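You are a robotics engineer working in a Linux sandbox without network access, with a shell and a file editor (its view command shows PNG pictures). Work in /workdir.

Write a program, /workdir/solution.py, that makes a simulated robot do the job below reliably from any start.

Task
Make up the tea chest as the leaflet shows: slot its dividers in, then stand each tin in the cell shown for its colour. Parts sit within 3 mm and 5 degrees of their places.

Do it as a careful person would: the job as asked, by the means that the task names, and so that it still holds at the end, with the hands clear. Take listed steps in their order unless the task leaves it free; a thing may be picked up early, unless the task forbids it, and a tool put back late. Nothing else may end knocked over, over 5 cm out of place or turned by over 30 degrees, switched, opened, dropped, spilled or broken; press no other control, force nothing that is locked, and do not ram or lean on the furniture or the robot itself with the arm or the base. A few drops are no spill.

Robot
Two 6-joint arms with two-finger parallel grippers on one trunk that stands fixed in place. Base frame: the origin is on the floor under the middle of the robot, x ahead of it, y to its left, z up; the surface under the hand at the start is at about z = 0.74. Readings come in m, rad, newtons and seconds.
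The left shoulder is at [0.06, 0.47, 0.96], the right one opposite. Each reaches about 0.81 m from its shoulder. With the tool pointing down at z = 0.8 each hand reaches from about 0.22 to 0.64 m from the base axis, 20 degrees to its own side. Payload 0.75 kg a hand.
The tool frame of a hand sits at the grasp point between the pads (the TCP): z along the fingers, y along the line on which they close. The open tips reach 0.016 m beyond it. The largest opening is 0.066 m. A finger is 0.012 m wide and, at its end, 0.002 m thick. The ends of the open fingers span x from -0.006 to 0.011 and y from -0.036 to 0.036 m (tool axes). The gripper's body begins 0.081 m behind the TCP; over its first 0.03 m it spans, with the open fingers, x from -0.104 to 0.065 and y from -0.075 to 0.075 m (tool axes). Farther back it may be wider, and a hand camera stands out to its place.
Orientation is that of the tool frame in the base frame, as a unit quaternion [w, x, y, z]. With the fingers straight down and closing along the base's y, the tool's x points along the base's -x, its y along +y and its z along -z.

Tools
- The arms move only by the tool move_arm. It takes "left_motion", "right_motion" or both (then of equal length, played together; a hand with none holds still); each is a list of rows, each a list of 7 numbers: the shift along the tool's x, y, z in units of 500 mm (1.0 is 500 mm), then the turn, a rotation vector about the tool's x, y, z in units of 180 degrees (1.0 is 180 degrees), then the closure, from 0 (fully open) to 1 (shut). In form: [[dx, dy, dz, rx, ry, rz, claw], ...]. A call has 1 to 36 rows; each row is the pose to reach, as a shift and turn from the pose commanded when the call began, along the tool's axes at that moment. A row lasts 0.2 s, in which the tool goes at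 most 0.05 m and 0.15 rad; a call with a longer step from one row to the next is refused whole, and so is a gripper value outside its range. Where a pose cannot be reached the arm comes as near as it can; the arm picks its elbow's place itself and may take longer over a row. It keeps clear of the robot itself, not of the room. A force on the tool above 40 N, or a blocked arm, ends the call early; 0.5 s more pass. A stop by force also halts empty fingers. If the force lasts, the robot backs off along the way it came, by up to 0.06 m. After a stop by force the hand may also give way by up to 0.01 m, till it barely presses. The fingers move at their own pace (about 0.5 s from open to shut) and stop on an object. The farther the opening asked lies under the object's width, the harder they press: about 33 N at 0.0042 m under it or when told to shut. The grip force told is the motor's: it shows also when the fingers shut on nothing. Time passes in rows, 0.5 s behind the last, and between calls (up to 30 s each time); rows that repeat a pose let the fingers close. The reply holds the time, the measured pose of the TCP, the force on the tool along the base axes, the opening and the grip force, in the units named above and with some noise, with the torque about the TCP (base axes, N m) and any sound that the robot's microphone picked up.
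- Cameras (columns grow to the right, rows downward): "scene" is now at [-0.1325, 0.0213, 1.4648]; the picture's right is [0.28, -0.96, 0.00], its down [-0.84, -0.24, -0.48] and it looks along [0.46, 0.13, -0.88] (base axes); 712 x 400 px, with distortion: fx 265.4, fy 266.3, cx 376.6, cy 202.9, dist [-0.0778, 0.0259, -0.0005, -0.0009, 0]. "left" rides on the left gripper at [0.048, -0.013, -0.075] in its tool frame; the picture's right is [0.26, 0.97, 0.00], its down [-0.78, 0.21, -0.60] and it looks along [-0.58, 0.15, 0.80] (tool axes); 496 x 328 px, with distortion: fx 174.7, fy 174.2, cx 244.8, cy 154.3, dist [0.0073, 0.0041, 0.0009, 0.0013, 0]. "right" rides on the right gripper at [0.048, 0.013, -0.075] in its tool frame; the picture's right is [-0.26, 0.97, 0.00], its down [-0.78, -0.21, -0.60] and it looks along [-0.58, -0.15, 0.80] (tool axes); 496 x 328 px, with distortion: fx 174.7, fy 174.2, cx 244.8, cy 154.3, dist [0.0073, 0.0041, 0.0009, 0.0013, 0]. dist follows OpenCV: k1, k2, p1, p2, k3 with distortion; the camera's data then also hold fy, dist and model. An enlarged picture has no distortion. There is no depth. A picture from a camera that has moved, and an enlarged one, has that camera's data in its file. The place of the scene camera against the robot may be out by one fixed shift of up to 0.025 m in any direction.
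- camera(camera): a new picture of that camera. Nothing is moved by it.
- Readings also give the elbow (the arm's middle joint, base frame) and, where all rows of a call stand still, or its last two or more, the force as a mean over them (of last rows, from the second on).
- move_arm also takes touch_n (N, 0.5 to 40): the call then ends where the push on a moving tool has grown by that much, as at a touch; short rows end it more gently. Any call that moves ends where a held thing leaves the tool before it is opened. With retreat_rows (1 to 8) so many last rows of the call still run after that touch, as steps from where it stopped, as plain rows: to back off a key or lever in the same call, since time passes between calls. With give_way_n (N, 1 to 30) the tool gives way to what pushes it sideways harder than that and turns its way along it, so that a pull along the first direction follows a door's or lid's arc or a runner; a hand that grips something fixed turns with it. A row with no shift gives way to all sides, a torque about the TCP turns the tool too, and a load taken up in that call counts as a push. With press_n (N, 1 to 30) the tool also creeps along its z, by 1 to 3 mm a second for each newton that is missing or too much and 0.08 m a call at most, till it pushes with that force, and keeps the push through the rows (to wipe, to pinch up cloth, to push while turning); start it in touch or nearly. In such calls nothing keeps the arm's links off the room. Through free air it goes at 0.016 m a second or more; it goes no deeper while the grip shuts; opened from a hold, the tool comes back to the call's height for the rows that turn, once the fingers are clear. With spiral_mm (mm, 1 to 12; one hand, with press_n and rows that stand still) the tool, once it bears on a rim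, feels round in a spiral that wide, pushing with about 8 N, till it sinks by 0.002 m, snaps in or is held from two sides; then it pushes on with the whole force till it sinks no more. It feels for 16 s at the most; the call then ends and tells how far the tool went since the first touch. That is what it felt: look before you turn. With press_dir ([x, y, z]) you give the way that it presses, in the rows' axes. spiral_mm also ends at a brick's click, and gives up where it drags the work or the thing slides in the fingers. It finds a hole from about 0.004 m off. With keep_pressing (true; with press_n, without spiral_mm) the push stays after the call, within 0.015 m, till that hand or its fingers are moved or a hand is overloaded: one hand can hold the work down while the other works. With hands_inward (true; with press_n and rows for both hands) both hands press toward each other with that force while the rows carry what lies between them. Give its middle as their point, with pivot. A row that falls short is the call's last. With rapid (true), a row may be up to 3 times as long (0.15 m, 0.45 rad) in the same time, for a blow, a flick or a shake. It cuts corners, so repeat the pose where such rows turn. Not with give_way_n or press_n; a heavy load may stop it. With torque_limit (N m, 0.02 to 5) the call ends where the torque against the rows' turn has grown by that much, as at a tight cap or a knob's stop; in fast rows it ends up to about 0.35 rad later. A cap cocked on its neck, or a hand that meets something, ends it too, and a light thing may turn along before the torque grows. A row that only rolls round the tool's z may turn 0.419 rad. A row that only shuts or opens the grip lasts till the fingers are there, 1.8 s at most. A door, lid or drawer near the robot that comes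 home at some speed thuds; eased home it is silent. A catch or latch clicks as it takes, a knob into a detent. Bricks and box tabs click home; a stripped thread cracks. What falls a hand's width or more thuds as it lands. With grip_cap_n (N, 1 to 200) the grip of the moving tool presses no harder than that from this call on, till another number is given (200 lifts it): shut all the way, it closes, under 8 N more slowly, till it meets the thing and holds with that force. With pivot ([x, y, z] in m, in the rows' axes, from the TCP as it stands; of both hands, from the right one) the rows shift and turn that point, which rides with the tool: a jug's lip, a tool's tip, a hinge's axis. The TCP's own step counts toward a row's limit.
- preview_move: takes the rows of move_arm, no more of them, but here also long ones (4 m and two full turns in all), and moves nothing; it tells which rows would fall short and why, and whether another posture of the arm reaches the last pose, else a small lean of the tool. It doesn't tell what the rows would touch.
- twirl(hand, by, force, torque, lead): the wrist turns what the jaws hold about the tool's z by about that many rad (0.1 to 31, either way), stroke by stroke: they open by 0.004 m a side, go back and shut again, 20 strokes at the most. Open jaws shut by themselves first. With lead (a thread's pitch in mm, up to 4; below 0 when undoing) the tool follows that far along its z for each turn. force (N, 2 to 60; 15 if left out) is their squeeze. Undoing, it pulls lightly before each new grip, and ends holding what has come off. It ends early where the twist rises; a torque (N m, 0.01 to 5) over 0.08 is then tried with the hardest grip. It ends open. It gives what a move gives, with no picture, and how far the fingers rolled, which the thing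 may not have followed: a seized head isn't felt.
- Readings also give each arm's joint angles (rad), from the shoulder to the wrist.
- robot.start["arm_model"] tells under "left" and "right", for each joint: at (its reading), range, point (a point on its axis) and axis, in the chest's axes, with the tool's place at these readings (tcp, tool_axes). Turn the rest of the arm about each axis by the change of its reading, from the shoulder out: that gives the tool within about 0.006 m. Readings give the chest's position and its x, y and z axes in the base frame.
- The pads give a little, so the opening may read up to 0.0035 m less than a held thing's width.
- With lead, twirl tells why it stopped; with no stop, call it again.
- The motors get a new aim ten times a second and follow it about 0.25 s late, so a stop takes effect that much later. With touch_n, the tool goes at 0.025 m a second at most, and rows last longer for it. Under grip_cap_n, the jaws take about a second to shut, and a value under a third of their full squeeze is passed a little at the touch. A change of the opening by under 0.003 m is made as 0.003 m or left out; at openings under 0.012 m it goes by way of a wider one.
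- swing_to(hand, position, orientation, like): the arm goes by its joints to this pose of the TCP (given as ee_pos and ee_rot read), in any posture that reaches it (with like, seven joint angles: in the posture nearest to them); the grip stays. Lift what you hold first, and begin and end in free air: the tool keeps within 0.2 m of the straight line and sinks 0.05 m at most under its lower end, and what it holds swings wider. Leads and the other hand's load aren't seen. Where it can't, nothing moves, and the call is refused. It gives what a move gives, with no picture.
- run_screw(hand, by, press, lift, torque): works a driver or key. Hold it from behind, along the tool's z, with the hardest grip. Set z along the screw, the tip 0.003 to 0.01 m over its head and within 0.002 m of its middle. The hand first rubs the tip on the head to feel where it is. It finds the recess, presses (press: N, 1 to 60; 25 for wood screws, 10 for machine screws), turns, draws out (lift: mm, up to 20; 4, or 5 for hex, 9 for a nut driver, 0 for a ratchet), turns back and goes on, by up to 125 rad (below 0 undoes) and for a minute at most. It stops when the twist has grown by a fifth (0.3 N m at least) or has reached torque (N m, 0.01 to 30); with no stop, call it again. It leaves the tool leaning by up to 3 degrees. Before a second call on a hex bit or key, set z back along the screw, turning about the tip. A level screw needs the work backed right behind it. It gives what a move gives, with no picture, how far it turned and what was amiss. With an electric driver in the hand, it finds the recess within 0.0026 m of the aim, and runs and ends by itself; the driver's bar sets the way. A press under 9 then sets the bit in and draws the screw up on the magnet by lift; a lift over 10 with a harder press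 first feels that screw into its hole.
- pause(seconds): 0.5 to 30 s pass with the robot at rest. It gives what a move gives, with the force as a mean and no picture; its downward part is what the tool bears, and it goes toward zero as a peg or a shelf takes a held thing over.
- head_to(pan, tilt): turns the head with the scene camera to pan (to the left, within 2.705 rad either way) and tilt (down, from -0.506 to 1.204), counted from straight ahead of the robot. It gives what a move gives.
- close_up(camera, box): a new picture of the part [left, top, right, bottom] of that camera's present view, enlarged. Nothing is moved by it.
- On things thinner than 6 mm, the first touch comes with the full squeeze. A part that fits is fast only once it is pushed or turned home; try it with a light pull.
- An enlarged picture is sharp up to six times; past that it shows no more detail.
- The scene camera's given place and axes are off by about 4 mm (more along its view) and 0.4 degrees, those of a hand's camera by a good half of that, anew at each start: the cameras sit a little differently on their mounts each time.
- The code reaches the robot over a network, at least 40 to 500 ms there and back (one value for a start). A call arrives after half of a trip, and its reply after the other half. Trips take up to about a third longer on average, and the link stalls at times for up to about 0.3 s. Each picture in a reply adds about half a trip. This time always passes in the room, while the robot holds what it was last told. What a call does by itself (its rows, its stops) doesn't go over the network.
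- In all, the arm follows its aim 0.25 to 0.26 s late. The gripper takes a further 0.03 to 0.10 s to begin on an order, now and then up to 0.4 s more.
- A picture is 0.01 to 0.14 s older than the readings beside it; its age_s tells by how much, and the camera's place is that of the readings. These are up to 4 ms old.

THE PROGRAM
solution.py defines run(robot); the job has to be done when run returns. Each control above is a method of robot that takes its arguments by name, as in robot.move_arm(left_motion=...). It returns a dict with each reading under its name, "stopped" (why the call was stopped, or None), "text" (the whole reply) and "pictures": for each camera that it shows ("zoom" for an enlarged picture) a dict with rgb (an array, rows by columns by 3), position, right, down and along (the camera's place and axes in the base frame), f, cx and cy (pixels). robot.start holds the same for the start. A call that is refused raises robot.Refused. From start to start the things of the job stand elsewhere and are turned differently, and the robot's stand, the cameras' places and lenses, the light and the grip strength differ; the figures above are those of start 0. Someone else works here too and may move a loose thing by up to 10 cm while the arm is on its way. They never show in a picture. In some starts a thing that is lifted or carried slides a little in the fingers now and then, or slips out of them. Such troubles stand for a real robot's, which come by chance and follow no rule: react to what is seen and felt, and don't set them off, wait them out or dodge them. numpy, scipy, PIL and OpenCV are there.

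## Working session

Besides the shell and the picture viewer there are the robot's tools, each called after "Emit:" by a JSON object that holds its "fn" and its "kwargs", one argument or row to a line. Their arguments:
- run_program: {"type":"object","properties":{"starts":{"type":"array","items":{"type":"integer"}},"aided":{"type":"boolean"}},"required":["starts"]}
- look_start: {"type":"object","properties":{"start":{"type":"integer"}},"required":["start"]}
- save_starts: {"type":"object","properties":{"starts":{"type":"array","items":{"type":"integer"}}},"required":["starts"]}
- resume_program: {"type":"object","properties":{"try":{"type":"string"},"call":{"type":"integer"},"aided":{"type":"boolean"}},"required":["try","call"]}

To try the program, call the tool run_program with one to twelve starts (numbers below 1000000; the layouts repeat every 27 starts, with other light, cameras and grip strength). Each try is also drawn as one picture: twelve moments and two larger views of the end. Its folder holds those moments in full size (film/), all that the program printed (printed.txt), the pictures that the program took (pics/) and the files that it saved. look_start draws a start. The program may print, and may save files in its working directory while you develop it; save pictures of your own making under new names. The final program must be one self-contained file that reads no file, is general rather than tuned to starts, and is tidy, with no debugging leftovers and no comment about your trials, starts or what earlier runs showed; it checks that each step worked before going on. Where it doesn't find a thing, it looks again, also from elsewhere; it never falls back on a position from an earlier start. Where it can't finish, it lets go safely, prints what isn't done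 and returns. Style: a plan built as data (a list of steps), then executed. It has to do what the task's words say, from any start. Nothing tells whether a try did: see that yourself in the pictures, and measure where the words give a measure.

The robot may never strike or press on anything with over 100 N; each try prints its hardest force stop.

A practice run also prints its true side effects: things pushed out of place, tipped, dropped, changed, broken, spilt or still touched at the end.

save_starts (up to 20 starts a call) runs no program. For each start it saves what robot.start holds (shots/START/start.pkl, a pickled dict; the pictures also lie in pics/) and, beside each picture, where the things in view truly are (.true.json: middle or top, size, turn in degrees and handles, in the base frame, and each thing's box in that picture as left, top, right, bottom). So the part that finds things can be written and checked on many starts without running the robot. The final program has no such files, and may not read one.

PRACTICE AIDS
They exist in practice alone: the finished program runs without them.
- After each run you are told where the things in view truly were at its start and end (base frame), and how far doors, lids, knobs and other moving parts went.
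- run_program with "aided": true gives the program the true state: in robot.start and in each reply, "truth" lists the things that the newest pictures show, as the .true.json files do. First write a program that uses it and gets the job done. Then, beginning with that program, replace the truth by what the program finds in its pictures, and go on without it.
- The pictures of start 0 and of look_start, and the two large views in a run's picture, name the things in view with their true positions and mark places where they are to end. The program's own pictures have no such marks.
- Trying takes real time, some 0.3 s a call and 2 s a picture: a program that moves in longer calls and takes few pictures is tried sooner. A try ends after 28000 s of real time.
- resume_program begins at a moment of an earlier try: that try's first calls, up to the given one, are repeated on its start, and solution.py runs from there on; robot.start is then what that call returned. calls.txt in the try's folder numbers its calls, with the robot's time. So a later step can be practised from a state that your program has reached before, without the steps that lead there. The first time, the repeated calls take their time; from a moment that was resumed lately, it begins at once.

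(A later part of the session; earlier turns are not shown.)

```bash
cd /workdir && cat src/a_head.py src/b_shapes.py
```

```text
"""Make up the tea chest: slot the dividers in, then stand each tin in its cell."""
from collections import namedtuple

import cv2
import numpy as np
from scipy.ndimage import gaussian_filter1d
from scipy.optimize import linear_sum_assignment
from scipy.spatial.transform import Rotation

MM = 0.001
DEG = np.pi / 180
X, Y, Z = np.eye(3)

# The parts. A part's origin is the middle of its underside; the chest's label faces its -y.
TABLE = 0.74
CHEST_L, CHEST_W, RIM, FLOOR = 0.224, 0.118, 0.0467, 0.0067
WALL, GROOVE_DEPTH, GROOVE_W, PITCH = 0.008, 0.003, 0.0048, 0.053
LONG_L, SHORT_L, BOARD_T, BOARD_H = 0.213, 0.107, 0.004, 0.040
STAND_SLOTS, STAND_FLOOR, STAND_H = (0.054, 0.018, -0.018, -0.054), 0.006, 0.018
TIN_R, TIN_H = 0.023, 0.066

# Colours, as they look beside a table top of neutral grey.
GREY, BAMBOO, WALNUT = (1.0, 1.0, 1.0), (1.15, 0.93, 0.56), (0.68, 0.42, 0.26)
SLATE, LABEL = (0.52, 0.55, 0.64), (0.16, 0.30, 0.24)
TIN_COLOURS = {
    "green": (0.22, 0.66, 0.34), "yellow": (1.20, 0.96, 0.18),
    "red": (0.98, 0.22, 0.20), "cream": (1.20, 1.15, 0.96),
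    "blue": (0.20, 0.36, 0.90), "black": (0.18, 0.18, 0.19),
    "orange": (1.25, 0.55, 0.20), "purple": (0.56, 0.26, 0.82),
}


class Trouble(Exception):
    """A step did not come off as planned."""


# ---------------------------------------------------------------- geometry

def turn(vector):
    return Rotation.from_rotvec(vector).as_matrix()


def turn_vector(matrix):
    return Rotation.from_matrix(matrix).as_rotvec()


def unit(v):
    return v / (np.linalg.norm(v, axis=-1, keepdims=True) + 1e-12)


def wrap(angle, period=2 * np.pi):
    return (angle + period / 2) % period - period / 2


class Pose:
    """A rigid transform; a @ b composes two, a(points) maps points."""

    def __init__(self, p=(0, 0, 0), R=None):
        self.p = np.array(p, float)
        self.R = np.eye(3) if R is None else np.array(R, float)

    def __matmul__(self, other):
        return Pose(self(other.p), self.R @ other.R)

    def __call__(self, points):
        return np.asarray(points, float) @ self.R.T + self.p

    def inv(self):
        return Pose(-self.p @ self.R, self.R.T)

    def shifted(self, by):
        return Pose(self.p + by, self.R)

    def turned(self, vector, about=None):
        about = self.p if about is None else about
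        R = turn(vector)
        return Pose(about + R @ (self.p - about), R @ self.R)

    def towards(self, other, share):
        step = turn_vector(other.R @ self.R.T)
        return Pose(self.p + share * (other.p - self.p), turn(share * step) @ self.R)

    def gap(self, other):
        """Distance and angle to another pose."""
        return np.linalg.norm(other.p - self.p), np.linalg.norm(turn_vector(other.R @ self.R.T))

    @property
    def yaw(self):
        return np.arctan2(self.R[1, 0], self.R[0, 0])


def on_table(x, y, yaw=0.0, height=0.0):
    return Pose((x, y, TABLE + height), turn(Z * yaw))


def hand_axes(heading, lean=0.0):
    """Fingers down, camera looking along heading, tips leaning that way by lean."""
    return turn(Z * heading) @ turn(-Y * lean) @ np.diag([-1.0, 1.0, -1.0])


# ---------------------------------------------------------------- shapes

class Blocks:
    """A part made of boxes, each given as (x0, x1, y0, y1, z0, z1, colour)."""

    def __init__(self, boxes):
        spans = np.sort(np.array([b[:6] for b in boxes]).reshape(-1, 3, 2), axis=2)
        self.lo, self.hi = spans[..., 0], spans[..., 1]
        self.colours = np.array([b[6] for b in boxes])
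        self.centre = (self.lo.min(0) + self.hi.max(0)) / 2
        self.radius = np.linalg.norm(self.hi.max(0) - self.centre)
        found = {}
        for span in spans:
            for axis in range(3):
                u, v = (axis + 1) % 3, (axis + 2) % 3
                for k in range(int(np.ceil(span[axis, 0] / MM - 0.4)), int(span[axis, 1] / MM + 1000.4) - 1000):
                    for a in span[u]:
                        for b in span[v]:
                            point = np.zeros(3)
                            point[[axis, u, v]] = (k + 0.5) * MM, a, b
                            found[tuple(np.round(point, 5))] = (*point, axis, k)
        rows = np.array(list(found.values()))
        self.samples = rows[:, :3], np.eye(3)[rows[:, 3].astype(int)], rows[:, 4].astype(int)

    def edges(self, eye):
        """Points a millimetre apart on the edges, with their directions and serial numbers."""
        return self.samples

    def hit(self, eye, rays):
        """Range, face number and colour of what each ray meets."""
        inverse = 1 / np.where(np.abs(rays) < 1e-9, 1e-9, rays)[:, None]
        a, b = (self.lo - eye) * inverse, (self.hi - eye) * inverse
        near = np.minimum(a, b)
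        entry = near.max(2)
        entry = np.where((entry < np.maximum(a, b).min(2)) & (entry > 0), entry, np.inf)
        box, row = entry.argmin(1), np.arange(len(rays))
        axis = near[row, box].argmax(1)
        plane = np.where(rays[row, axis] > 0, self.lo[box, axis], self.hi[box, axis])
        face = np.round(plane * 1e4).astype(int) * 3 + axis
        return entry[row, box], face, self.colours[box] * np.where(axis == 2, 1.0, 0.65)[:, None]

    def distance(self, points):
        outside = np.maximum(np.maximum(self.lo - points[:, None], points[:, None] - self.hi), 0)
        return np.linalg.norm(outside, axis=2).min(1)


class Tin:
    """An upright cylinder."""

    centre = Z * TIN_H / 2
    radius = np.hypot(TIN_R, TIN_H / 2)

    def __init__(self, colour):
        self.colour = np.array(colour)

    def edges(self, eye):
        angle = np.arange(144) * 2 * np.pi / 144
        ring = np.c_[np.cos(angle), np.sin(angle), 0 * angle]
        points = [ring * TIN_R, ring * TIN_R + Z * TIN_H]
        directions = [np.cross(Z, ring)] * 2
        spread = np.arccos(min(1.0, TIN_R / (np.hypot(eye[0], eye[1]) + 1e-9)))
        heights = np.arange(2, 65)[:, None] * MM * Z
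        for side in np.arctan2(eye[1], eye[0]) + np.array([-spread, spread]):
            points.append(TIN_R * np.array([np.cos(side), np.sin(side), 0]) + heights)
            directions.append(np.tile(Z, (len(heights), 1)))
        points = np.vstack(points)
        return points, np.vstack(directions), np.arange(len(points))

    def hit(self, eye, rays):
        a = (rays[:, :2] ** 2).sum(1) + 1e-12
        b = rays[:, :2] @ eye[:2]
        root = b * b - a * (eye[:2] @ eye[:2] - TIN_R ** 2)
        half = np.sqrt(np.maximum(root, 0))
        caps = (np.array([0, TIN_H]) - eye[2]) / np.where(np.abs(rays[:, 2:]) < 1e-9, 1e-9, rays[:, 2:])
        side, cap = (-b - half) / a, caps.min(1)
        entry = np.maximum(side, cap)
        met = (root > 0) & (entry > 0) & (entry < np.minimum((half - b) / a, caps.max(1)))
        lid = cap > side
        return np.where(met, entry, np.inf), lid.astype(int), self.colour * np.where(lid, 1.0, 0.75)[:, None]

    def distance(self, points):
        out = np.hypot(points[:, 0], points[:, 1]) - TIN_R
        return np.hypot(np.maximum(out, 0), np.maximum(np.abs(points[:, 2] - TIN_H / 2) - TIN_H / 2, 0))


def between(ends, gaps, width):
    """The stretches that are left of -ends..ends once gaps of that width are cut out."""
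    marks = [-ends] + [g + s * width / 2 for g in sorted(gaps) for s in (-1, 1)] + [ends]
    return list(zip(marks[::2], marks[1::2]))


def chest_shape():
    a, b = CHEST_L / 2, CHEST_W / 2
    shell = WALL - GROOVE_DEPTH
    boxes = [(-a, a, -b, b, 0, FLOOR, np.multiply(BAMBOO, 0.88))]
    for s in (-1, 1):
        boxes.append((-a, a, s * b, s * (b - shell), FLOOR, RIM, BAMBOO))
        boxes.append((s * a, s * (a - shell), -b, b, FLOOR, RIM, BAMBOO))
        for x0, x1 in between(a - WALL, (-PITCH, 0, PITCH), GROOVE_W):
            boxes.append((x0, x1, s * (b - shell), s * (b - WALL), FLOOR, RIM, BAMBOO))
        for y0, y1 in between(b - shell, (0,), GROOVE_W):
            boxes.append((s * (a - shell), s * (a - WALL), y0, y1, FLOOR, RIM, BAMBOO))
    return Blocks(boxes)


def divider_shape(length, notches, notched_half, whole_half):
    t = BOARD_T / 2
    boxes = [(-length / 2, length / 2, -t, t, *whole_half, WALNUT)]
    boxes += [(x0, x1, -t, t, *notched_half, WALNUT) for x0, x1 in between(length / 2, notches, GROOVE_W)]
    shape = Blocks(boxes)
    shape.length = length
    return shape


def stand_shape():
    boxes = [(-0.045, 0.045, -0.07, 0.07, 0, STAND_FLOOR, SLATE)]
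    boxes += [(-0.045, 0.045, y0, y1, STAND_FLOOR, STAND_H, SLATE)
              for y0, y1 in between(0.07, STAND_SLOTS, 0.005)]
    return Blocks(boxes)


LOWER, UPPER = (0, BOARD_H / 2), (BOARD_H / 2, BOARD_H)
CHEST, STAND = chest_shape(), stand_shape()
LONG = divider_shape(LONG_L, (-PITCH, 0, PITCH), UPPER, LOWER)
SHORT = divider_shape(SHORT_L, (0,), LOWER, UPPER)
TINS = {name: Tin(colour) for name, colour in TIN_COLOURS.items()}

Body = namedtuple("Body", "shape pose")

# Sections through a finger in the tool frame: z, least and most x, least and most y beyond the pad.
FINGER = np.array([
    (16, -5, 5, 0, 2), (-22, -19, 17, 2, 15), (-38, -26, 22, 3, 22), (-43, -29, 27, 4, 23),
    (-49, -30, 29, 4, 24), (-55, -27, 27, 4, 24), (-59, -21, 21, 5, 24), (-72, -21, 21, 5, 24),
]) * MM


def finger_sections(opening, side):
    return np.array([[(x, side * (opening / 2 + y), z) for x in (x0, x1) for y in (y0, y1)]
                     for z, x0, x1, y0, y1 in FINGER])


def cast(eye, rays, bodies):
    """What each ray meets first among the bodies and the table: range, face number, colour."""
    reach = np.where(rays[:, 2] < -1e-3, (TABLE - 0.02 - eye[2]) / np.minimum(rays[:, 2], -1e-3), 9.0)
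    face, colour = np.zeros(len(rays), int), np.tile(GREY, (len(rays), 1))
    for number, (shape, pose) in enumerate(bodies, 1):
        offset = pose(shape.centre) - eye
        near = np.flatnonzero(offset @ offset - (rays @ offset) ** 2 < shape.radius ** 2)
        if len(near):
            t, f, c = shape.hit(pose.inv()(eye), rays[near] @ pose.R)
            first = t < reach[near]
            index = near[first]
            reach[index], face[index], colour[index] = t[first], f[first] + number * 100000, c[first]
    return reach, face, colour
```

```bash
cd /workdir && cat src/c_vision.py dev/dbg.py dev/kin.py dev/mont.py
```

```text
# ---------------------------------------------------------------- pictures and model fitting

class View:
    """A picture with its camera; mend is a correction of the camera's given pose."""

    def __init__(self, picture, mend=None):
        self.rgb = np.asarray(picture["rgb"])
        self.smooth = cv2.GaussianBlur(self.rgb.astype(np.float32), (0, 0), 0.8)
        axes = np.c_[picture["right"], picture["down"], picture["along"]]
        self.given = Pose(picture["position"], Rotation.from_matrix(axes).as_matrix())
        self.pose = self.given if mend is None else mend @ self.given
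        self.f = np.array([picture["f"], picture.get("fy", picture["f"])], float)
        self.c = np.array([picture["cx"], picture["cy"]], float)
        self.dist = np.array(picture.get("dist", np.zeros(5)), float)
        self.size = np.array(self.rgb.shape[1::-1])
        self.clear = np.ones(self.rgb.shape[:2], np.uint8)

    def project(self, points):
        local = self.pose.inv()(points)
        depth = np.maximum(local[..., 2], 0.004)
        x, y = local[..., 0] / depth, local[..., 1] / depth
        k1, k2, p1, p2, _ = self.dist
        r2 = np.minimum(x * x + y * y, 4.0)
        gain = 1 + k1 * r2 + k2 * r2 * r2
        bent = [x * gain + 2 * p1 * x * y + p2 * (r2 + 2 * x * x), y * gain + p1 * (r2 + 2 * y * y) + 2 * p2 * x * y]
        return np.stack(bent, -1) * self.f + self.c

    def sample(self, pixels, image=None):
        pixels = np.asarray(pixels, np.float32)
        flat = pixels.reshape(-1, 2)
        grid = np.resize(flat, (len(flat) // 4096 + 1, 4096, 2))
        values = cv2.remap(self.smooth if image is None else image, grid, None, cv2.INTER_LINEAR,
                           borderMode=cv2.BORDER_REPLICATE)
        return values.reshape(-1, *values.shape[2:])[:len(flat)].reshape(*pixels.shape[:-1], *values.shape[2:])

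    def shows(self, pixels):
        inside = ((pixels > 2) & (pixels < self.size - 3)).all(-1)
        index = np.clip(np.round(pixels), 0, self.size - 1).astype(int)
        return inside & (self.clear[index[..., 1], index[..., 0]] > 0)

    def blank(self, points, margin=0):
        """Leave the outline of these points out of the picture."""
        hull = cv2.convexHull(np.clip(self.project(points), -8000, 8000).astype(np.int32))
        cv2.fillConvexPoly(self.clear, hull, 0)
        if margin:
            cv2.polylines(self.clear, [hull], True, 0, int(2 * margin))

    def blank_fingers(self, tool, opening):
        for side in (-1, 1):
            sections = tool(finger_sections(opening, side))
            for a, b in zip(sections, sections[1:]):
                self.blank(np.vstack([a, b]), self.f[0] * 0.012)


def slides(*moves):
    """Freedoms of a fit: each a likely shift, as rows of (shift, turn about the base's origin)."""
    return np.array([np.r_[move, 0, 0, 0] for move in moves])


def swivels(about, *turns):
    return np.array([np.r_[np.cross(about, vector), vector] for vector in turns])


def anywhere(about, shift, angle):
    return np.vstack([slides(*np.eye(3) * shift), swivels(about, *np.eye(3) * angle)])


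def along_table(about, shift, angle):
    return np.vstack([slides(X * shift, Y * shift), swivels(about, Z * angle)])


def visible_edges(view, movers, others, spacing):
    """Edge points of the movers that stand clear in the view, with the colour step expected across each."""
    eye = view.pose.p
    parts = []
    for shape, pose in movers:
        points, directions, serial = shape.edges(pose.inv()(eye))
        parts.append((pose(points), directions @ pose.R.T, serial))
    points, directions, serial = (np.concatenate(column) for column in zip(*parts))
    pixels = view.project(points)
    tangent = view.project(points + MM * directions) - pixels
    stride = np.ceil(spacing / np.maximum(np.linalg.norm(tangent, axis=1), 0.2)).astype(int)
    keep = view.shows(pixels) & (serial % stride == 0) & ((points - eye) @ view.pose.R[:, 2] > 0.02)
    points, directions, pixels, tangent = points[keep], directions[keep], pixels[keep], unit(tangent[keep])
    if not len(points):
        return points, pixels, pixels, points
    rays, reach = unit(points - eye), np.linalg.norm(points - eye, axis=1)
    across = unit(np.cross(rays, directions))
    normal = np.c_[-tangent[:, 1], tangent[:, 0]]
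    gain = ((view.project(points + 0.1 * MM * across) - pixels) * normal).sum(1) / (0.1 * MM)
    probes = points + np.array([-2.6, -0.4, 0.4, 2.6])[:, None, None] * across / gain[:, None]
    depth, face, colour = (v.reshape(4, len(points), *v.shape[1:])
                           for v in cast(eye, unit(probes - eye).reshape(-1, 3), list(movers) + list(others)))
    slack = 1.5 * MM + 4 / np.abs(gain)
    keep = ((face[1] != face[2]) & (face[0] == face[1]) & (face[2] == face[3])
            & (np.abs(np.minimum(depth[1], depth[2]) - reach) < slack))
    return points[keep], pixels[keep], normal[keep], (colour[2] - colour[1])[keep]


def edge_profiles(view, pixels, normal, expected, steps):
    """How much the picture looks like the expected edge at each step along the normals, from 0 to 1."""
    tangent = np.c_[normal[:, 1], -normal[:, 0]]
    line = pixels[:, None] + steps[:, None] * normal[:, None]
    colour = sum(view.sample(line + k * tangent[:, None]) for k in (-1.2, 0, 1.2)) / 3
    slope = np.gradient(colour, steps, axis=1)
    size = np.linalg.norm(slope, axis=2)
    trust = np.minimum(np.linalg.norm(expected, axis=1) * 1.5, 0.6)[:, None]
    signed = np.einsum("nsc,nc->ns", slope, unit(expected))
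    tint = np.abs(slope @ unit(np.array([1.0, 0.0, -1.0])))
    raw = np.maximum(trust * signed + (1 - trust) * size, 0) + 0.5 * tint
    peak = np.zeros_like(raw, bool)
    peak[:, 1:-1] = (raw[:, 1:-1] > raw[:, :-2]) & (raw[:, 1:-1] >= raw[:, 2:])
    before, after = np.roll(raw, 1, 1), np.roll(raw, -1, 1)
    place = steps + (steps[1] - steps[0]) * np.clip(
        0.5 * (before - after) / np.minimum(before + after - 2 * raw, -1e-6), -0.5, 0.5)
    contrast = raw / (colour.mean(2) + 40)
    strength = contrast ** 2 / (contrast ** 2 + 0.055 ** 2)
    return np.where(peak & view.shows(line), strength, 0), place


Fit = namedtuple("Fit", "move score count spread")


class Fitter:
    """Finds the rigid move, within given freedoms, that lays bodies' edges onto pictures."""

    def __init__(self, views, movers, freedoms, others=(), riders=()):
        self.views, self.movers, self.others, self.riders = views, movers, list(others), list(riders)
        self.about = movers[0].pose.p
        self.freedoms = np.array(freedoms, float)
        self.freedoms[:, :3] += np.cross(self.freedoms[:, 3:], self.about)

    def move(self, amounts):
        twist = amounts @ self.freedoms
        R = turn(twist[3:])
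        return Pose(self.about + twist[:3] - R @ self.about, R)

    def measure(self, amounts, steps, spacing, views):
        """Edge profiles round the moved bodies, and how the freedoms shift the edges along them."""
        move = self.move(amounts)
        movers, riders = ([Body(shape, move @ pose) for shape, pose in group] for group in (self.movers, self.riders))
        parts = [(np.zeros((0, len(amounts))), np.zeros((0, len(steps))), np.zeros((0, len(steps))))]
        for view in views:
            points, pixels, normal, expected = visible_edges(view, movers, riders + self.others, spacing)
            if len(points):
                drift = self.freedoms[:, None, :3] + np.cross(self.freedoms[:, None, 3:], points - move(self.about))
                slope = ((view.project(points + 1e-3 * drift) - pixels) * normal).sum(2).T * 1e3
                parts.append((slope, *edge_profiles(view, pixels, normal, expected, steps)))
        return [np.vstack(column) for column in zip(*parts)]

    def search(self, seeds, keep):
        """The most promising rough alignments, from many random beginnings."""
        count = len(self.freedoms)
        start, steps = np.zeros(count), np.arange(-40.0, 41.0)
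        slope, strength, _ = self.measure(start, steps, 5.0, self.views[:1])
        if len(slope) < 12:
            return [start]
        rows = np.arange(len(slope))
        amounts = np.random.default_rng(0).standard_normal((seeds, count))
        amounts[0] = 0
        products = (slope[:, :, None] * slope[:, None]).reshape(len(slope), -1)
        for blur in (4.0, 2.2, 1.2):
            mass = gaussian_filter1d(strength ** 2, blur, axis=1, mode="constant") * blur * 2.5
            pull = gaussian_filter1d(strength ** 2 * steps, blur, axis=1, mode="constant") * blur * 2.5 / (mass + 1e-9)
            for _ in range(6):
                index = np.clip(np.round(amounts @ slope.T + 40), 0, 80).astype(int)
                weight = mass[rows, index] / (mass[rows, index] + 0.3)
                normal = (weight @ products).reshape(seeds, count, count) + np.eye(count) * 4 * blur ** 2
                amounts = np.linalg.solve(normal, ((weight * pull[rows, index]) @ slope)[..., None])[..., 0]
        shifts = amounts @ slope.T
        score = np.minimum(mass, 1)[rows, np.clip(np.round(shifts + 40), 0, 80).astype(int)].mean(1)
        chosen = []
        for k in np.argsort(0.002 * (amounts ** 2).sum(1) - score):
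            if all(np.sqrt(((shifts[k] - shifts[j]) ** 2).mean()) > 1.5 for j in chosen):
                chosen.append(k)
            if len(chosen) == keep:
                break
        return amounts[chosen]

    def refine(self, amounts, widths, views):
        count, steps = len(amounts), np.arange(-9.0, 9.1, 0.5)
        for stage in widths:
            slope, strength, place = self.measure(amounts, steps, 3.0, views)
            if len(slope) < 8:
                return amounts, Fit(self.move(amounts), 0.0, len(slope), None)
            rows, change = np.arange(len(slope)), np.zeros(count)
            for width in stage:
                for _ in range(3):
                    miss = place - (slope @ change)[:, None]
                    liking = strength / (1 + (miss / width) ** 2) ** 2
                    best = liking.argmax(1)
                    weight = liking[rows, best] * strength[rows, best]
                    normal = slope.T @ (slope * weight[:, None]) + np.eye(count)
                    change = np.linalg.solve(normal, slope.T @ (weight * place[rows, best]) - amounts)
            amounts = amounts + change
        score = (strength * np.exp(-0.5 * (miss / 0.9) ** 2)).max(1).mean()
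        spread = self.freedoms.T @ np.linalg.inv(normal) @ self.freedoms
        return amounts, Fit(self.move(amounts), score, len(slope), spread)

    def run(self, seeds=150, keep=3):
        """Search in the first view, then refine in all of them."""
        starts = self.search(seeds, keep) if seeds else [np.zeros(len(self.freedoms))]
        tries = [self.refine(start, [(3, 2), (1.5, 1.2)], self.views[:1]) for start in starts]
        most = max(fit.count for _, fit in tries) + 1
        amounts, _ = max(tries, key=lambda t: t[1].score * (t[1].count / most) ** 0.5 - 0.002 * t[0] @ t[0])
        return self.refine(amounts, [(3, 2), (1.5, 1.0)], self.views)[1]


import sys,glob,pickle,json,os
import numpy as np, cv2
sys.path.insert(0,'/workdir/dev')
from mont import mont
np.set_printoptions(precision=2,suppress=True,linewidth=200)
_src=''.join(open(f).read() for f in sorted(glob.glob('/workdir/src/*.py')))
open('/tmp/_sol.py','w').write(_src)
exec(compile(_src,'/tmp/_sol.py','exec'))
def qpose(r,h):
    q=r[h+'_ee_rot']; return Pose(r[h+'_ee_pos'],Rotation.from_quat([q[1],q[2],q[3],q[0]]).as_matrix())
def overlay(v,movers,others=(),sc=2,im=None,col=(0,255,0),gamma=1):
    if im is None:
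        im=(255*(cv2.resize(v.rgb,None,fx=sc,fy=sc,interpolation=cv2.INTER_CUBIC)/255)**gamma).astype(np.uint8)
        cs,_=cv2.findContours(cv2.resize(v.clear,None,fx=sc,fy=sc,interpolation=cv2.INTER_NEAREST),cv2.RETR_LIST,cv2.CHAIN_APPROX_NONE)
        cv2.drawContours(im,cs,-1,(255,0,255),1)
    if len(movers):
        for u in visible_edges(v,movers,others,3.0)[1]:
            cv2.circle(im,(int(((u[0]+.5)*sc-.5)*8),int(((u[1]+.5)*sc-.5)*8)),6,col,-1,cv2.LINE_AA,3)
    return im
import numpy as np
from scipy.spatial.transform import Rotation as Rot
class Arm:
    def __init__(s,m,chest=(0,0,0.96)):
        keep=[i for i,a in enumerate(m['axis']) if np.linalg.norm(a)>0.5]
        s.keep=keep
        s.at=np.array(m['at'])[keep]; s.lim=np.array(m['range'])[keep]
        s.pt=np.array(m['point'])[keep]+chest; s.ax=np.array(m['axis'])[keep]; s.ax/=np.linalg.norm(s.ax,axis=1)[:,None]
        s.tcp=np.array(m['tcp'])+chest; s.R=Rot.from_matrix(np.array(m['tool_axes']).T).as_matrix()
    def fk(s,q,full=False):
        R=np.eye(3);t=np.zeros(3);P=[];A=[]
        for i in range(6):
            p=R@s.pt[i]+t;a=R@s.ax[i];P.append(p);A.append(a)
            Q=Rot.from_rotvec(a*(q[i]-s.at[i])).as_matrix()
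            R=Q@R;t=Q@(t-p)+p
        p=R@s.tcp+t
        if full:
            P=np.array(P);A=np.array(A)
            return p,R@s.R,np.r_[np.cross(A,p-P).T,A.T],P,A
        return p,R@s.R
    def ik(s,p,R,q):
        q=np.array(q,float)
        for _ in range(30):
            p0,R0,J,_,_=s.fk(q,True)
            e=np.r_[p-p0,Rot.from_matrix(R@R0.T).as_rotvec()]
            if np.abs(e).max()<1e-7: break
            q+=np.linalg.solve(J.T@J+1e-8*np.eye(6),J.T@e).clip(-.4,.4)
        return q
import sys
from PIL import Image
def mont(files,out,cols=2,scale=1):
    ims=[Image.open(f).convert('RGB') if isinstance(f,str) else Image.fromarray(f) for f in files]
    if scale!=1: ims=[i.resize((int(i.width*scale),int(i.height*scale)),Image.LANCZOS) for i in ims]
    w=max(i.width for i in ims);h=max(i.height for i in ims)
    rows=(len(ims)+cols-1)//cols
    M=Image.new('RGB',(w*cols,h*rows))
    for k,i in enumerate(ims): M.paste(i,((k%cols)*w,(k//cols)*h))
    M.save(out)
if __name__=='__main__':
    mont(sys.argv[3:],'/tmp/m.png',int(sys.argv[1]),float(sys.argv[2]))
```

```bash
cd /workdir && cat dev/base.py dev/e4.py dev/e6.py; cat /tmp/f.py; ls runs/007_start2 runs/007_start2/pics; ls shots/0 shots/0/pics
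```

```text
import pickle, json
import numpy as np, cv2
from scipy.spatial.transform import Rotation as Rot

def qmat(q): return Rot.from_quat([q[1],q[2],q[3],q[0]]).as_matrix()
def rz(a): return Rot.from_rotvec([0,0,a]).as_matrix()
DOWN=np.diag([-1.,1,-1])
def down(yaw): return rz(yaw)@DOWN

class Bot:
    def __init__(s,robot):
        s.r=robot; s.last=robot.start; s.claw={'left':0.,'right':0.}; s.log=[]
    def pose(s,h): return np.array(s.last[h+'_ee_pos']),qmat(s.last[h+'_ee_rot'])
    def rows(s,h,p,R,claw=None,step=0.045,turn=0.14,hold=0):
        p0,R0=s.pose(h)
        if claw is not None: s.claw[h]=claw
        d=R0.T@(np.array(p)-p0); w=Rot.from_matrix(R0.T@R).as_rotvec()
        n=max(1,int(np.ceil(max(np.linalg.norm(d)/step,np.linalg.norm(w)/turn))))
        rows=[list(d*k/n/0.5)+list(w*k/n/np.pi)+[s.claw[h]] for k in range(1,n+1)]
        return rows+[rows[-1]]*hold
    def call(s,name,**kw):
        r=getattr(s.r,name)(**kw)
        if 'left_ee_pos' in r: s.last=r
        s.log.append((name,kw,r))
        return r
    def go(s,h,p,R,claw=None,step=0.045,hold=0,**kw):
        return s.call('move_arm',**{h+'_motion':s.rows(h,p,R,claw,step,hold=hold)},**kw)
    def dump(s):
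        pickle.dump([('start',{},s.r.start)]+s.log,open('log.pkl','wb'))
def project(pic,P):
    d=np.atleast_2d(P)-pic['position']
    x=d@pic['right']/(d@pic['along']); y=d@pic['down']/(d@pic['along'])
    k1,k2,p1,p2,k3=pic.get('dist',[0]*5); r2=x*x+y*y; g=1+k1*r2+k2*r2*r2+k3*r2**3
    return np.c_[pic['f']*(x*g+2*p1*x*y+p2*(r2+2*x*x))+pic['cx'],pic.get('fy',pic['f'])*(y*g+p1*(r2+2*y*y)+2*p2*x*y)+pic['cy']]
def ry(a): return Rot.from_rotvec([0,a,0]).as_matrix()
def rx(a): return Rot.from_rotvec([a,0,0]).as_matrix()
def zoom_at(b,cam,pic,P,z):
    u,v=project(pic,P)[0]; H,W=pic['rgb'].shape[:2]; w=W/2/z; h=H/2/z
    u=np.clip(u,w,W-w);v=np.clip(v,h,H-h)
    return b.call('close_up',camera=cam,box=[int(u-w),int(v-h),int(u+w),int(v+h)])
class Bot2(Bot):
    def __init__(s,robot):
        super().__init__(robot); s.cmd={h:Bot.pose(s,h) for h in('left','right')}
    def pose(s,h): return s.cmd[h]
    def go(s,h,p,R,*a,**k):
        r=super().go(h,p,R,*a,**k); s.cmd[h]=(np.array(p,float),R); return r
def run(robot):
    b=Bot2(robot)
    T={t['name']:t for t in robot.start['truth']}
    r=b.go('right',[0.25,-0.55,1.08],down(0.0))
    r=b.call('head_to',pan=0.2,tilt=0.9)
    c=np.array([.457,.156,.74]);Rc=rz(np.radians(-89))
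    C=rz(np.radians(3.7))
    b.go('left',[c[0]-0.03,c[1],1.0],down(0.0))
    # groove views
    for p,loc in [(c+[0,0,.085],[0,.051,.0465]),(c+[-.02,0,.085],[0,-.051,.0465]),(c+[0.04,0,.085],[0,.051,.0465])]:
        b.go('left',p,C@down(0),hold=2)
        pic=b.call('camera',camera='left')['pictures']['left']
        zoom_at(b,'left',pic,c+Rc@loc,5)
    b.go('left',c+[0.0,-.05,.095],C@down(0),hold=2)
    b.go('left',c+[0.02,-.1,.11],C@down(-.9),hold=2)
    pic=b.call('camera',camera='left')['pictures']['left']
    zoom_at(b,'left',pic,np.array([.524,-.012,.78]),2)
    b.go('left',c+[0.0,0,.15],C@down(0),hold=2)
    d=np.array(T['long divider']['centre']); yaw=np.radians(-95)
    b.go('left',d+[-.03,0,.07],C@down(0),hold=2)
    pic=b.call('camera',camera='left')['pictures']['left']
    zoom_at(b,'left',pic,d+[0,0,.01],4)
    b.go('left',d+[0,0,.07],C@down(yaw),claw=.5,hold=2)
    b.call('camera',camera='left')
    b.go('left',d+[-.002,-.003,.02],C@down(yaw),hold=2,step=.015)
    b.call('camera',camera='left')
    r=b.go('left',d+[-.002,-.003,.02],C@down(yaw),claw=1,hold=4); print(r['text'])
    b.call('camera',camera='left')
    r=b.go('left',d+[-.002,-.003,.12],C@down(yaw),step=.015,hold=1); print(r['text'])
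    b.call('camera',camera='left')
    b.go('left',c+[-.002,-.003,.13],C@down(np.radians(-89)),hold=1)
    b.call('camera',camera='left')
    b.go('left',c+[-.002,-.003,.097],C@down(np.radians(-89)),hold=1,step=.01)
    b.call('camera',camera='left')
    b.call('close_up',camera='left',box=[122,0,370,164])
    pic=b.call('camera',camera='scene')['pictures']['scene']
    zoom_at(b,'scene',pic,c+[0,0,.06],6)
    b.dump()
def run(robot):
    b=Bot2(robot)
    b.go('right',[0.25,-0.55,1.08],down(0.0))
    b.call('head_to',pan=0.3,tilt=0.6)
    pic=b.call('camera',camera='scene')['pictures']['scene']
    p=np.array([.33,.15,1.15]); d=p-pic['position']; d/=np.linalg.norm(d)
    y=np.cross([0,0,1],d);y/=np.linalg.norm(y); x=-d; R=np.c_[x,y,np.cross(x,y)]
    for a in(0,np.pi/2):
        b.go('left',p,R@rz(a),hold=1,claw=0)
        zoom_at(b,'scene',pic,p-R[:,2]*.06,3.2)
    b.go('left',[.25,.35,.9],down(.6),hold=1)
    for c in(0,.3,.6,.94):
        b.go('left',[.25,.35,.9],down(.6),hold=3,claw=c)
        b.call('camera',camera='left')
    b.dump()
import sys; sys.path.insert(0,'dev')
from dbg import *
from scipy.optimize import least_squares
MOUNT={'left':Pose((.048,-.013,-.075)),'right':Pose((.048,.013,-.075))}
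data=[];ms={'left':[],'right':[]}
for s in range(17):
    d=pickle.load(open(f'shots/{s}/start.pkl','rb'))
    for h in('left','right'):
        v=View(d['pictures'][h]); m=qpose(d,h).inv()@v.pose; ms[h].append(m); data.append([(s,h),v,d[h+'_opening']])
for h in ms:
    MOUNT[h]=Pose(np.mean([m.p for m in ms[h]],0),Rotation.from_matrix([m.R for m in ms[h]]).mean().as_matrix())
    print(h,MOUNT[h].p*1000,np.std([m.p for m in ms[h]],0)*1000,np.round(MOUNT[h].R.T,4).tolist(),np.round(turn_vector(MOUNT[h].R),5).tolist())
for run,s in[('009_start14',14),('007_start2',2)]:
    for n,kw,r in pickle.load(open(f'runs/{run}/log.pkl','rb')):
        if n=='move_arm': last=r
        if n=='camera' and 'left' in r['pictures'] and last['left_opening']>.02: data.append([(s,'left'),View(r['pictures']['left']),last['left_opening']])
keys=sorted({d[0] for d in data})
def model(g,op):
    tx0,tx1,ty0,ty1,bx0,bx1,by0,by1=g*MM
    P=[];D=[];S=[]
    for side in(-1,1):
        f=lambda x,y,z:np.array([x,side*(op/2+y),z]); mid=f(0,.006,-.002)
        for a,b,n in[(f(tx1,ty1,.016),f(bx1,by1,-.02),14),(f(tx0,ty0,.016),f(bx0,by0,-.02),14),(f(tx0,ty0,.016),f(tx1,ty0,.016),3)]:
            u=(np.arange(n)+1)/(n+1);P.append(a+u[:,None]*(b-a));D.append(np.tile(unit(b-a),(n,1)));S.append(np.tile(mid,(n,1)))
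    return np.vstack(P),np.vstack(D),np.vstack(S)
x=np.r_[-5,5,0,2,-18,16,2,14,np.zeros(3*len(keys))]
def place(d,x):
    k=keys.index(d[0]); d[1].pose=MOUNT[d[0][1]].shifted(x[8+3*k:11+3*k]*MM)
for rng in(12,9,6,4,3,3):
    obs=[]
    for d in data:
        place(d,x);v=d[1];P,D,S=model(x[:8],d[2]);u=v.project(P);t=unit(v.project(P+MM*D)-u);n=np.c_[-t[:,1],t[:,0]]
        n*=np.sign(((u-v.project(S))*n).sum(1))[:,None]
        st=np.arange(-rng,rng+.1,.5);s,pl=edge_profiles(v,u,n,np.ones((len(u),3)),st)
        b=s.argmax(1);i=np.arange(len(u));obs.append((u+n*pl[i,b][:,None],n,(s[i,b]>.75)*1.))
    def f(x):
        o=[]
        for d,(t,n,w) in zip(data,obs):
            place(d,x);o.append(((d[1].project(model(x[:8],d[2])[0])-t)*n).sum(1)*w)
        return np.r_[np.concatenate(o),x[8:]/2.5*.3,(x[:8]-[-5,5,0,2,-18,16,2,14])/3*.3]
    r=least_squares(f,x,loss='soft_l1',f_scale=.3,max_nfev=4);x=r.x
    print(rng,x[:8],np.median(np.abs(r.fun[r.fun!=0])))
sh=x[8:].reshape(-1,3);print(sh.mean(0),sh.std(0));print({k:sh[i] for i,k in enumerate(keys) if k[0] in(2,15,16)})
ims=[]
for d in data[-12::2]:
    place(d,x);im=overlay(d[1],[],sc=2,gamma=.6)
    for u in d[1].project(model(x[:8],d[2])[0]): cv2.circle(im,(int(u[0]*2+.5),int(u[1]*2+.5)),1,(0,255,0),-1)
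    ims.append(im[140:480,200:820])
mont(ims,'/tmp/m.png',3)
runs/007_start2:
calls.txt
film
film.png
log.pkl
pics
printed.txt
solution.py

runs/007_start2/pics:
000_left.json
000_left.png
000_right.json
000_right.png
000_scene.json
000_scene.png
006_left.json
006_left.png
007_zoom.json
007_zoom.png
009_left.json
009_left.png
010_zoom.json
010_zoom.png
012_left.json
012_left.png
014_zoom.json
014_zoom.png
017_left.json
017_left.png
018_zoom.json
018_zoom.png
022_left.json
022_left.png
023_zoom.json
023_zoom.png
026_left.json
026_left.png
028_left.json
028_left.png
030_left.json
030_left.png
033_left.json
033_left.png
035_left.json
035_left.png
037_left.json
037_left.png
038_zoom.json
038_zoom.png
039_scene.json
039_scene.png
040_zoom.json
040_zoom.png
shots/0:
pics
start.pkl

shots/0/pics:
000_left.json
000_left.png
000_left.true.json
000_right.json
000_right.png
000_right.true.json
000_scene.json
000_scene.png
000_scene.true.json
```

View /workdir/start0/pics/000_scene.png

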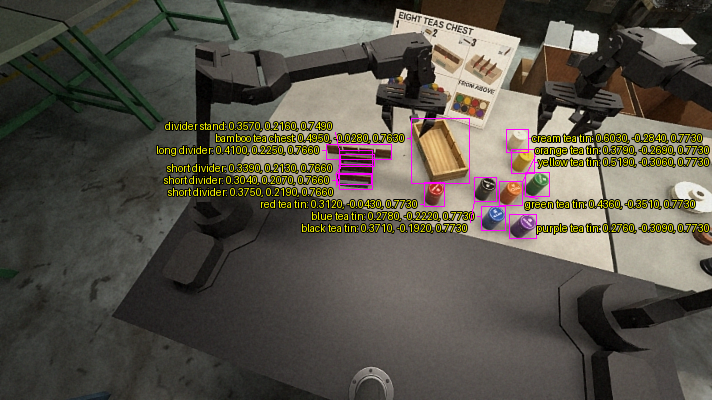

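```bash
cd /workdir && python dev/mont.py 3 1 runs/007_start2/pics/0{22_left,23_zoom,26_left,28_left,30_left,33_left,35_left,37_left,38_zoom}.png && cp /tmp/m.png /tmp/m1.png; ls runs/009_start14/pics; python dev/mont.py 2 1 runs/009_start14/pics/*zoom.png runs/009_start14/pics/0{1,0}*_left.png
```

```text
000_left.json
000_left.png
000_right.json
000_right.png
000_scene.json
000_scene.png
003_scene.json
003_scene.png
005_zoom.json
005_zoom.png
008_zoom.json
008_zoom.png
012_left.json
012_left.png
014_left.json
014_left.png
016_left.json
016_left.png
019_left.json
019_left.png
```

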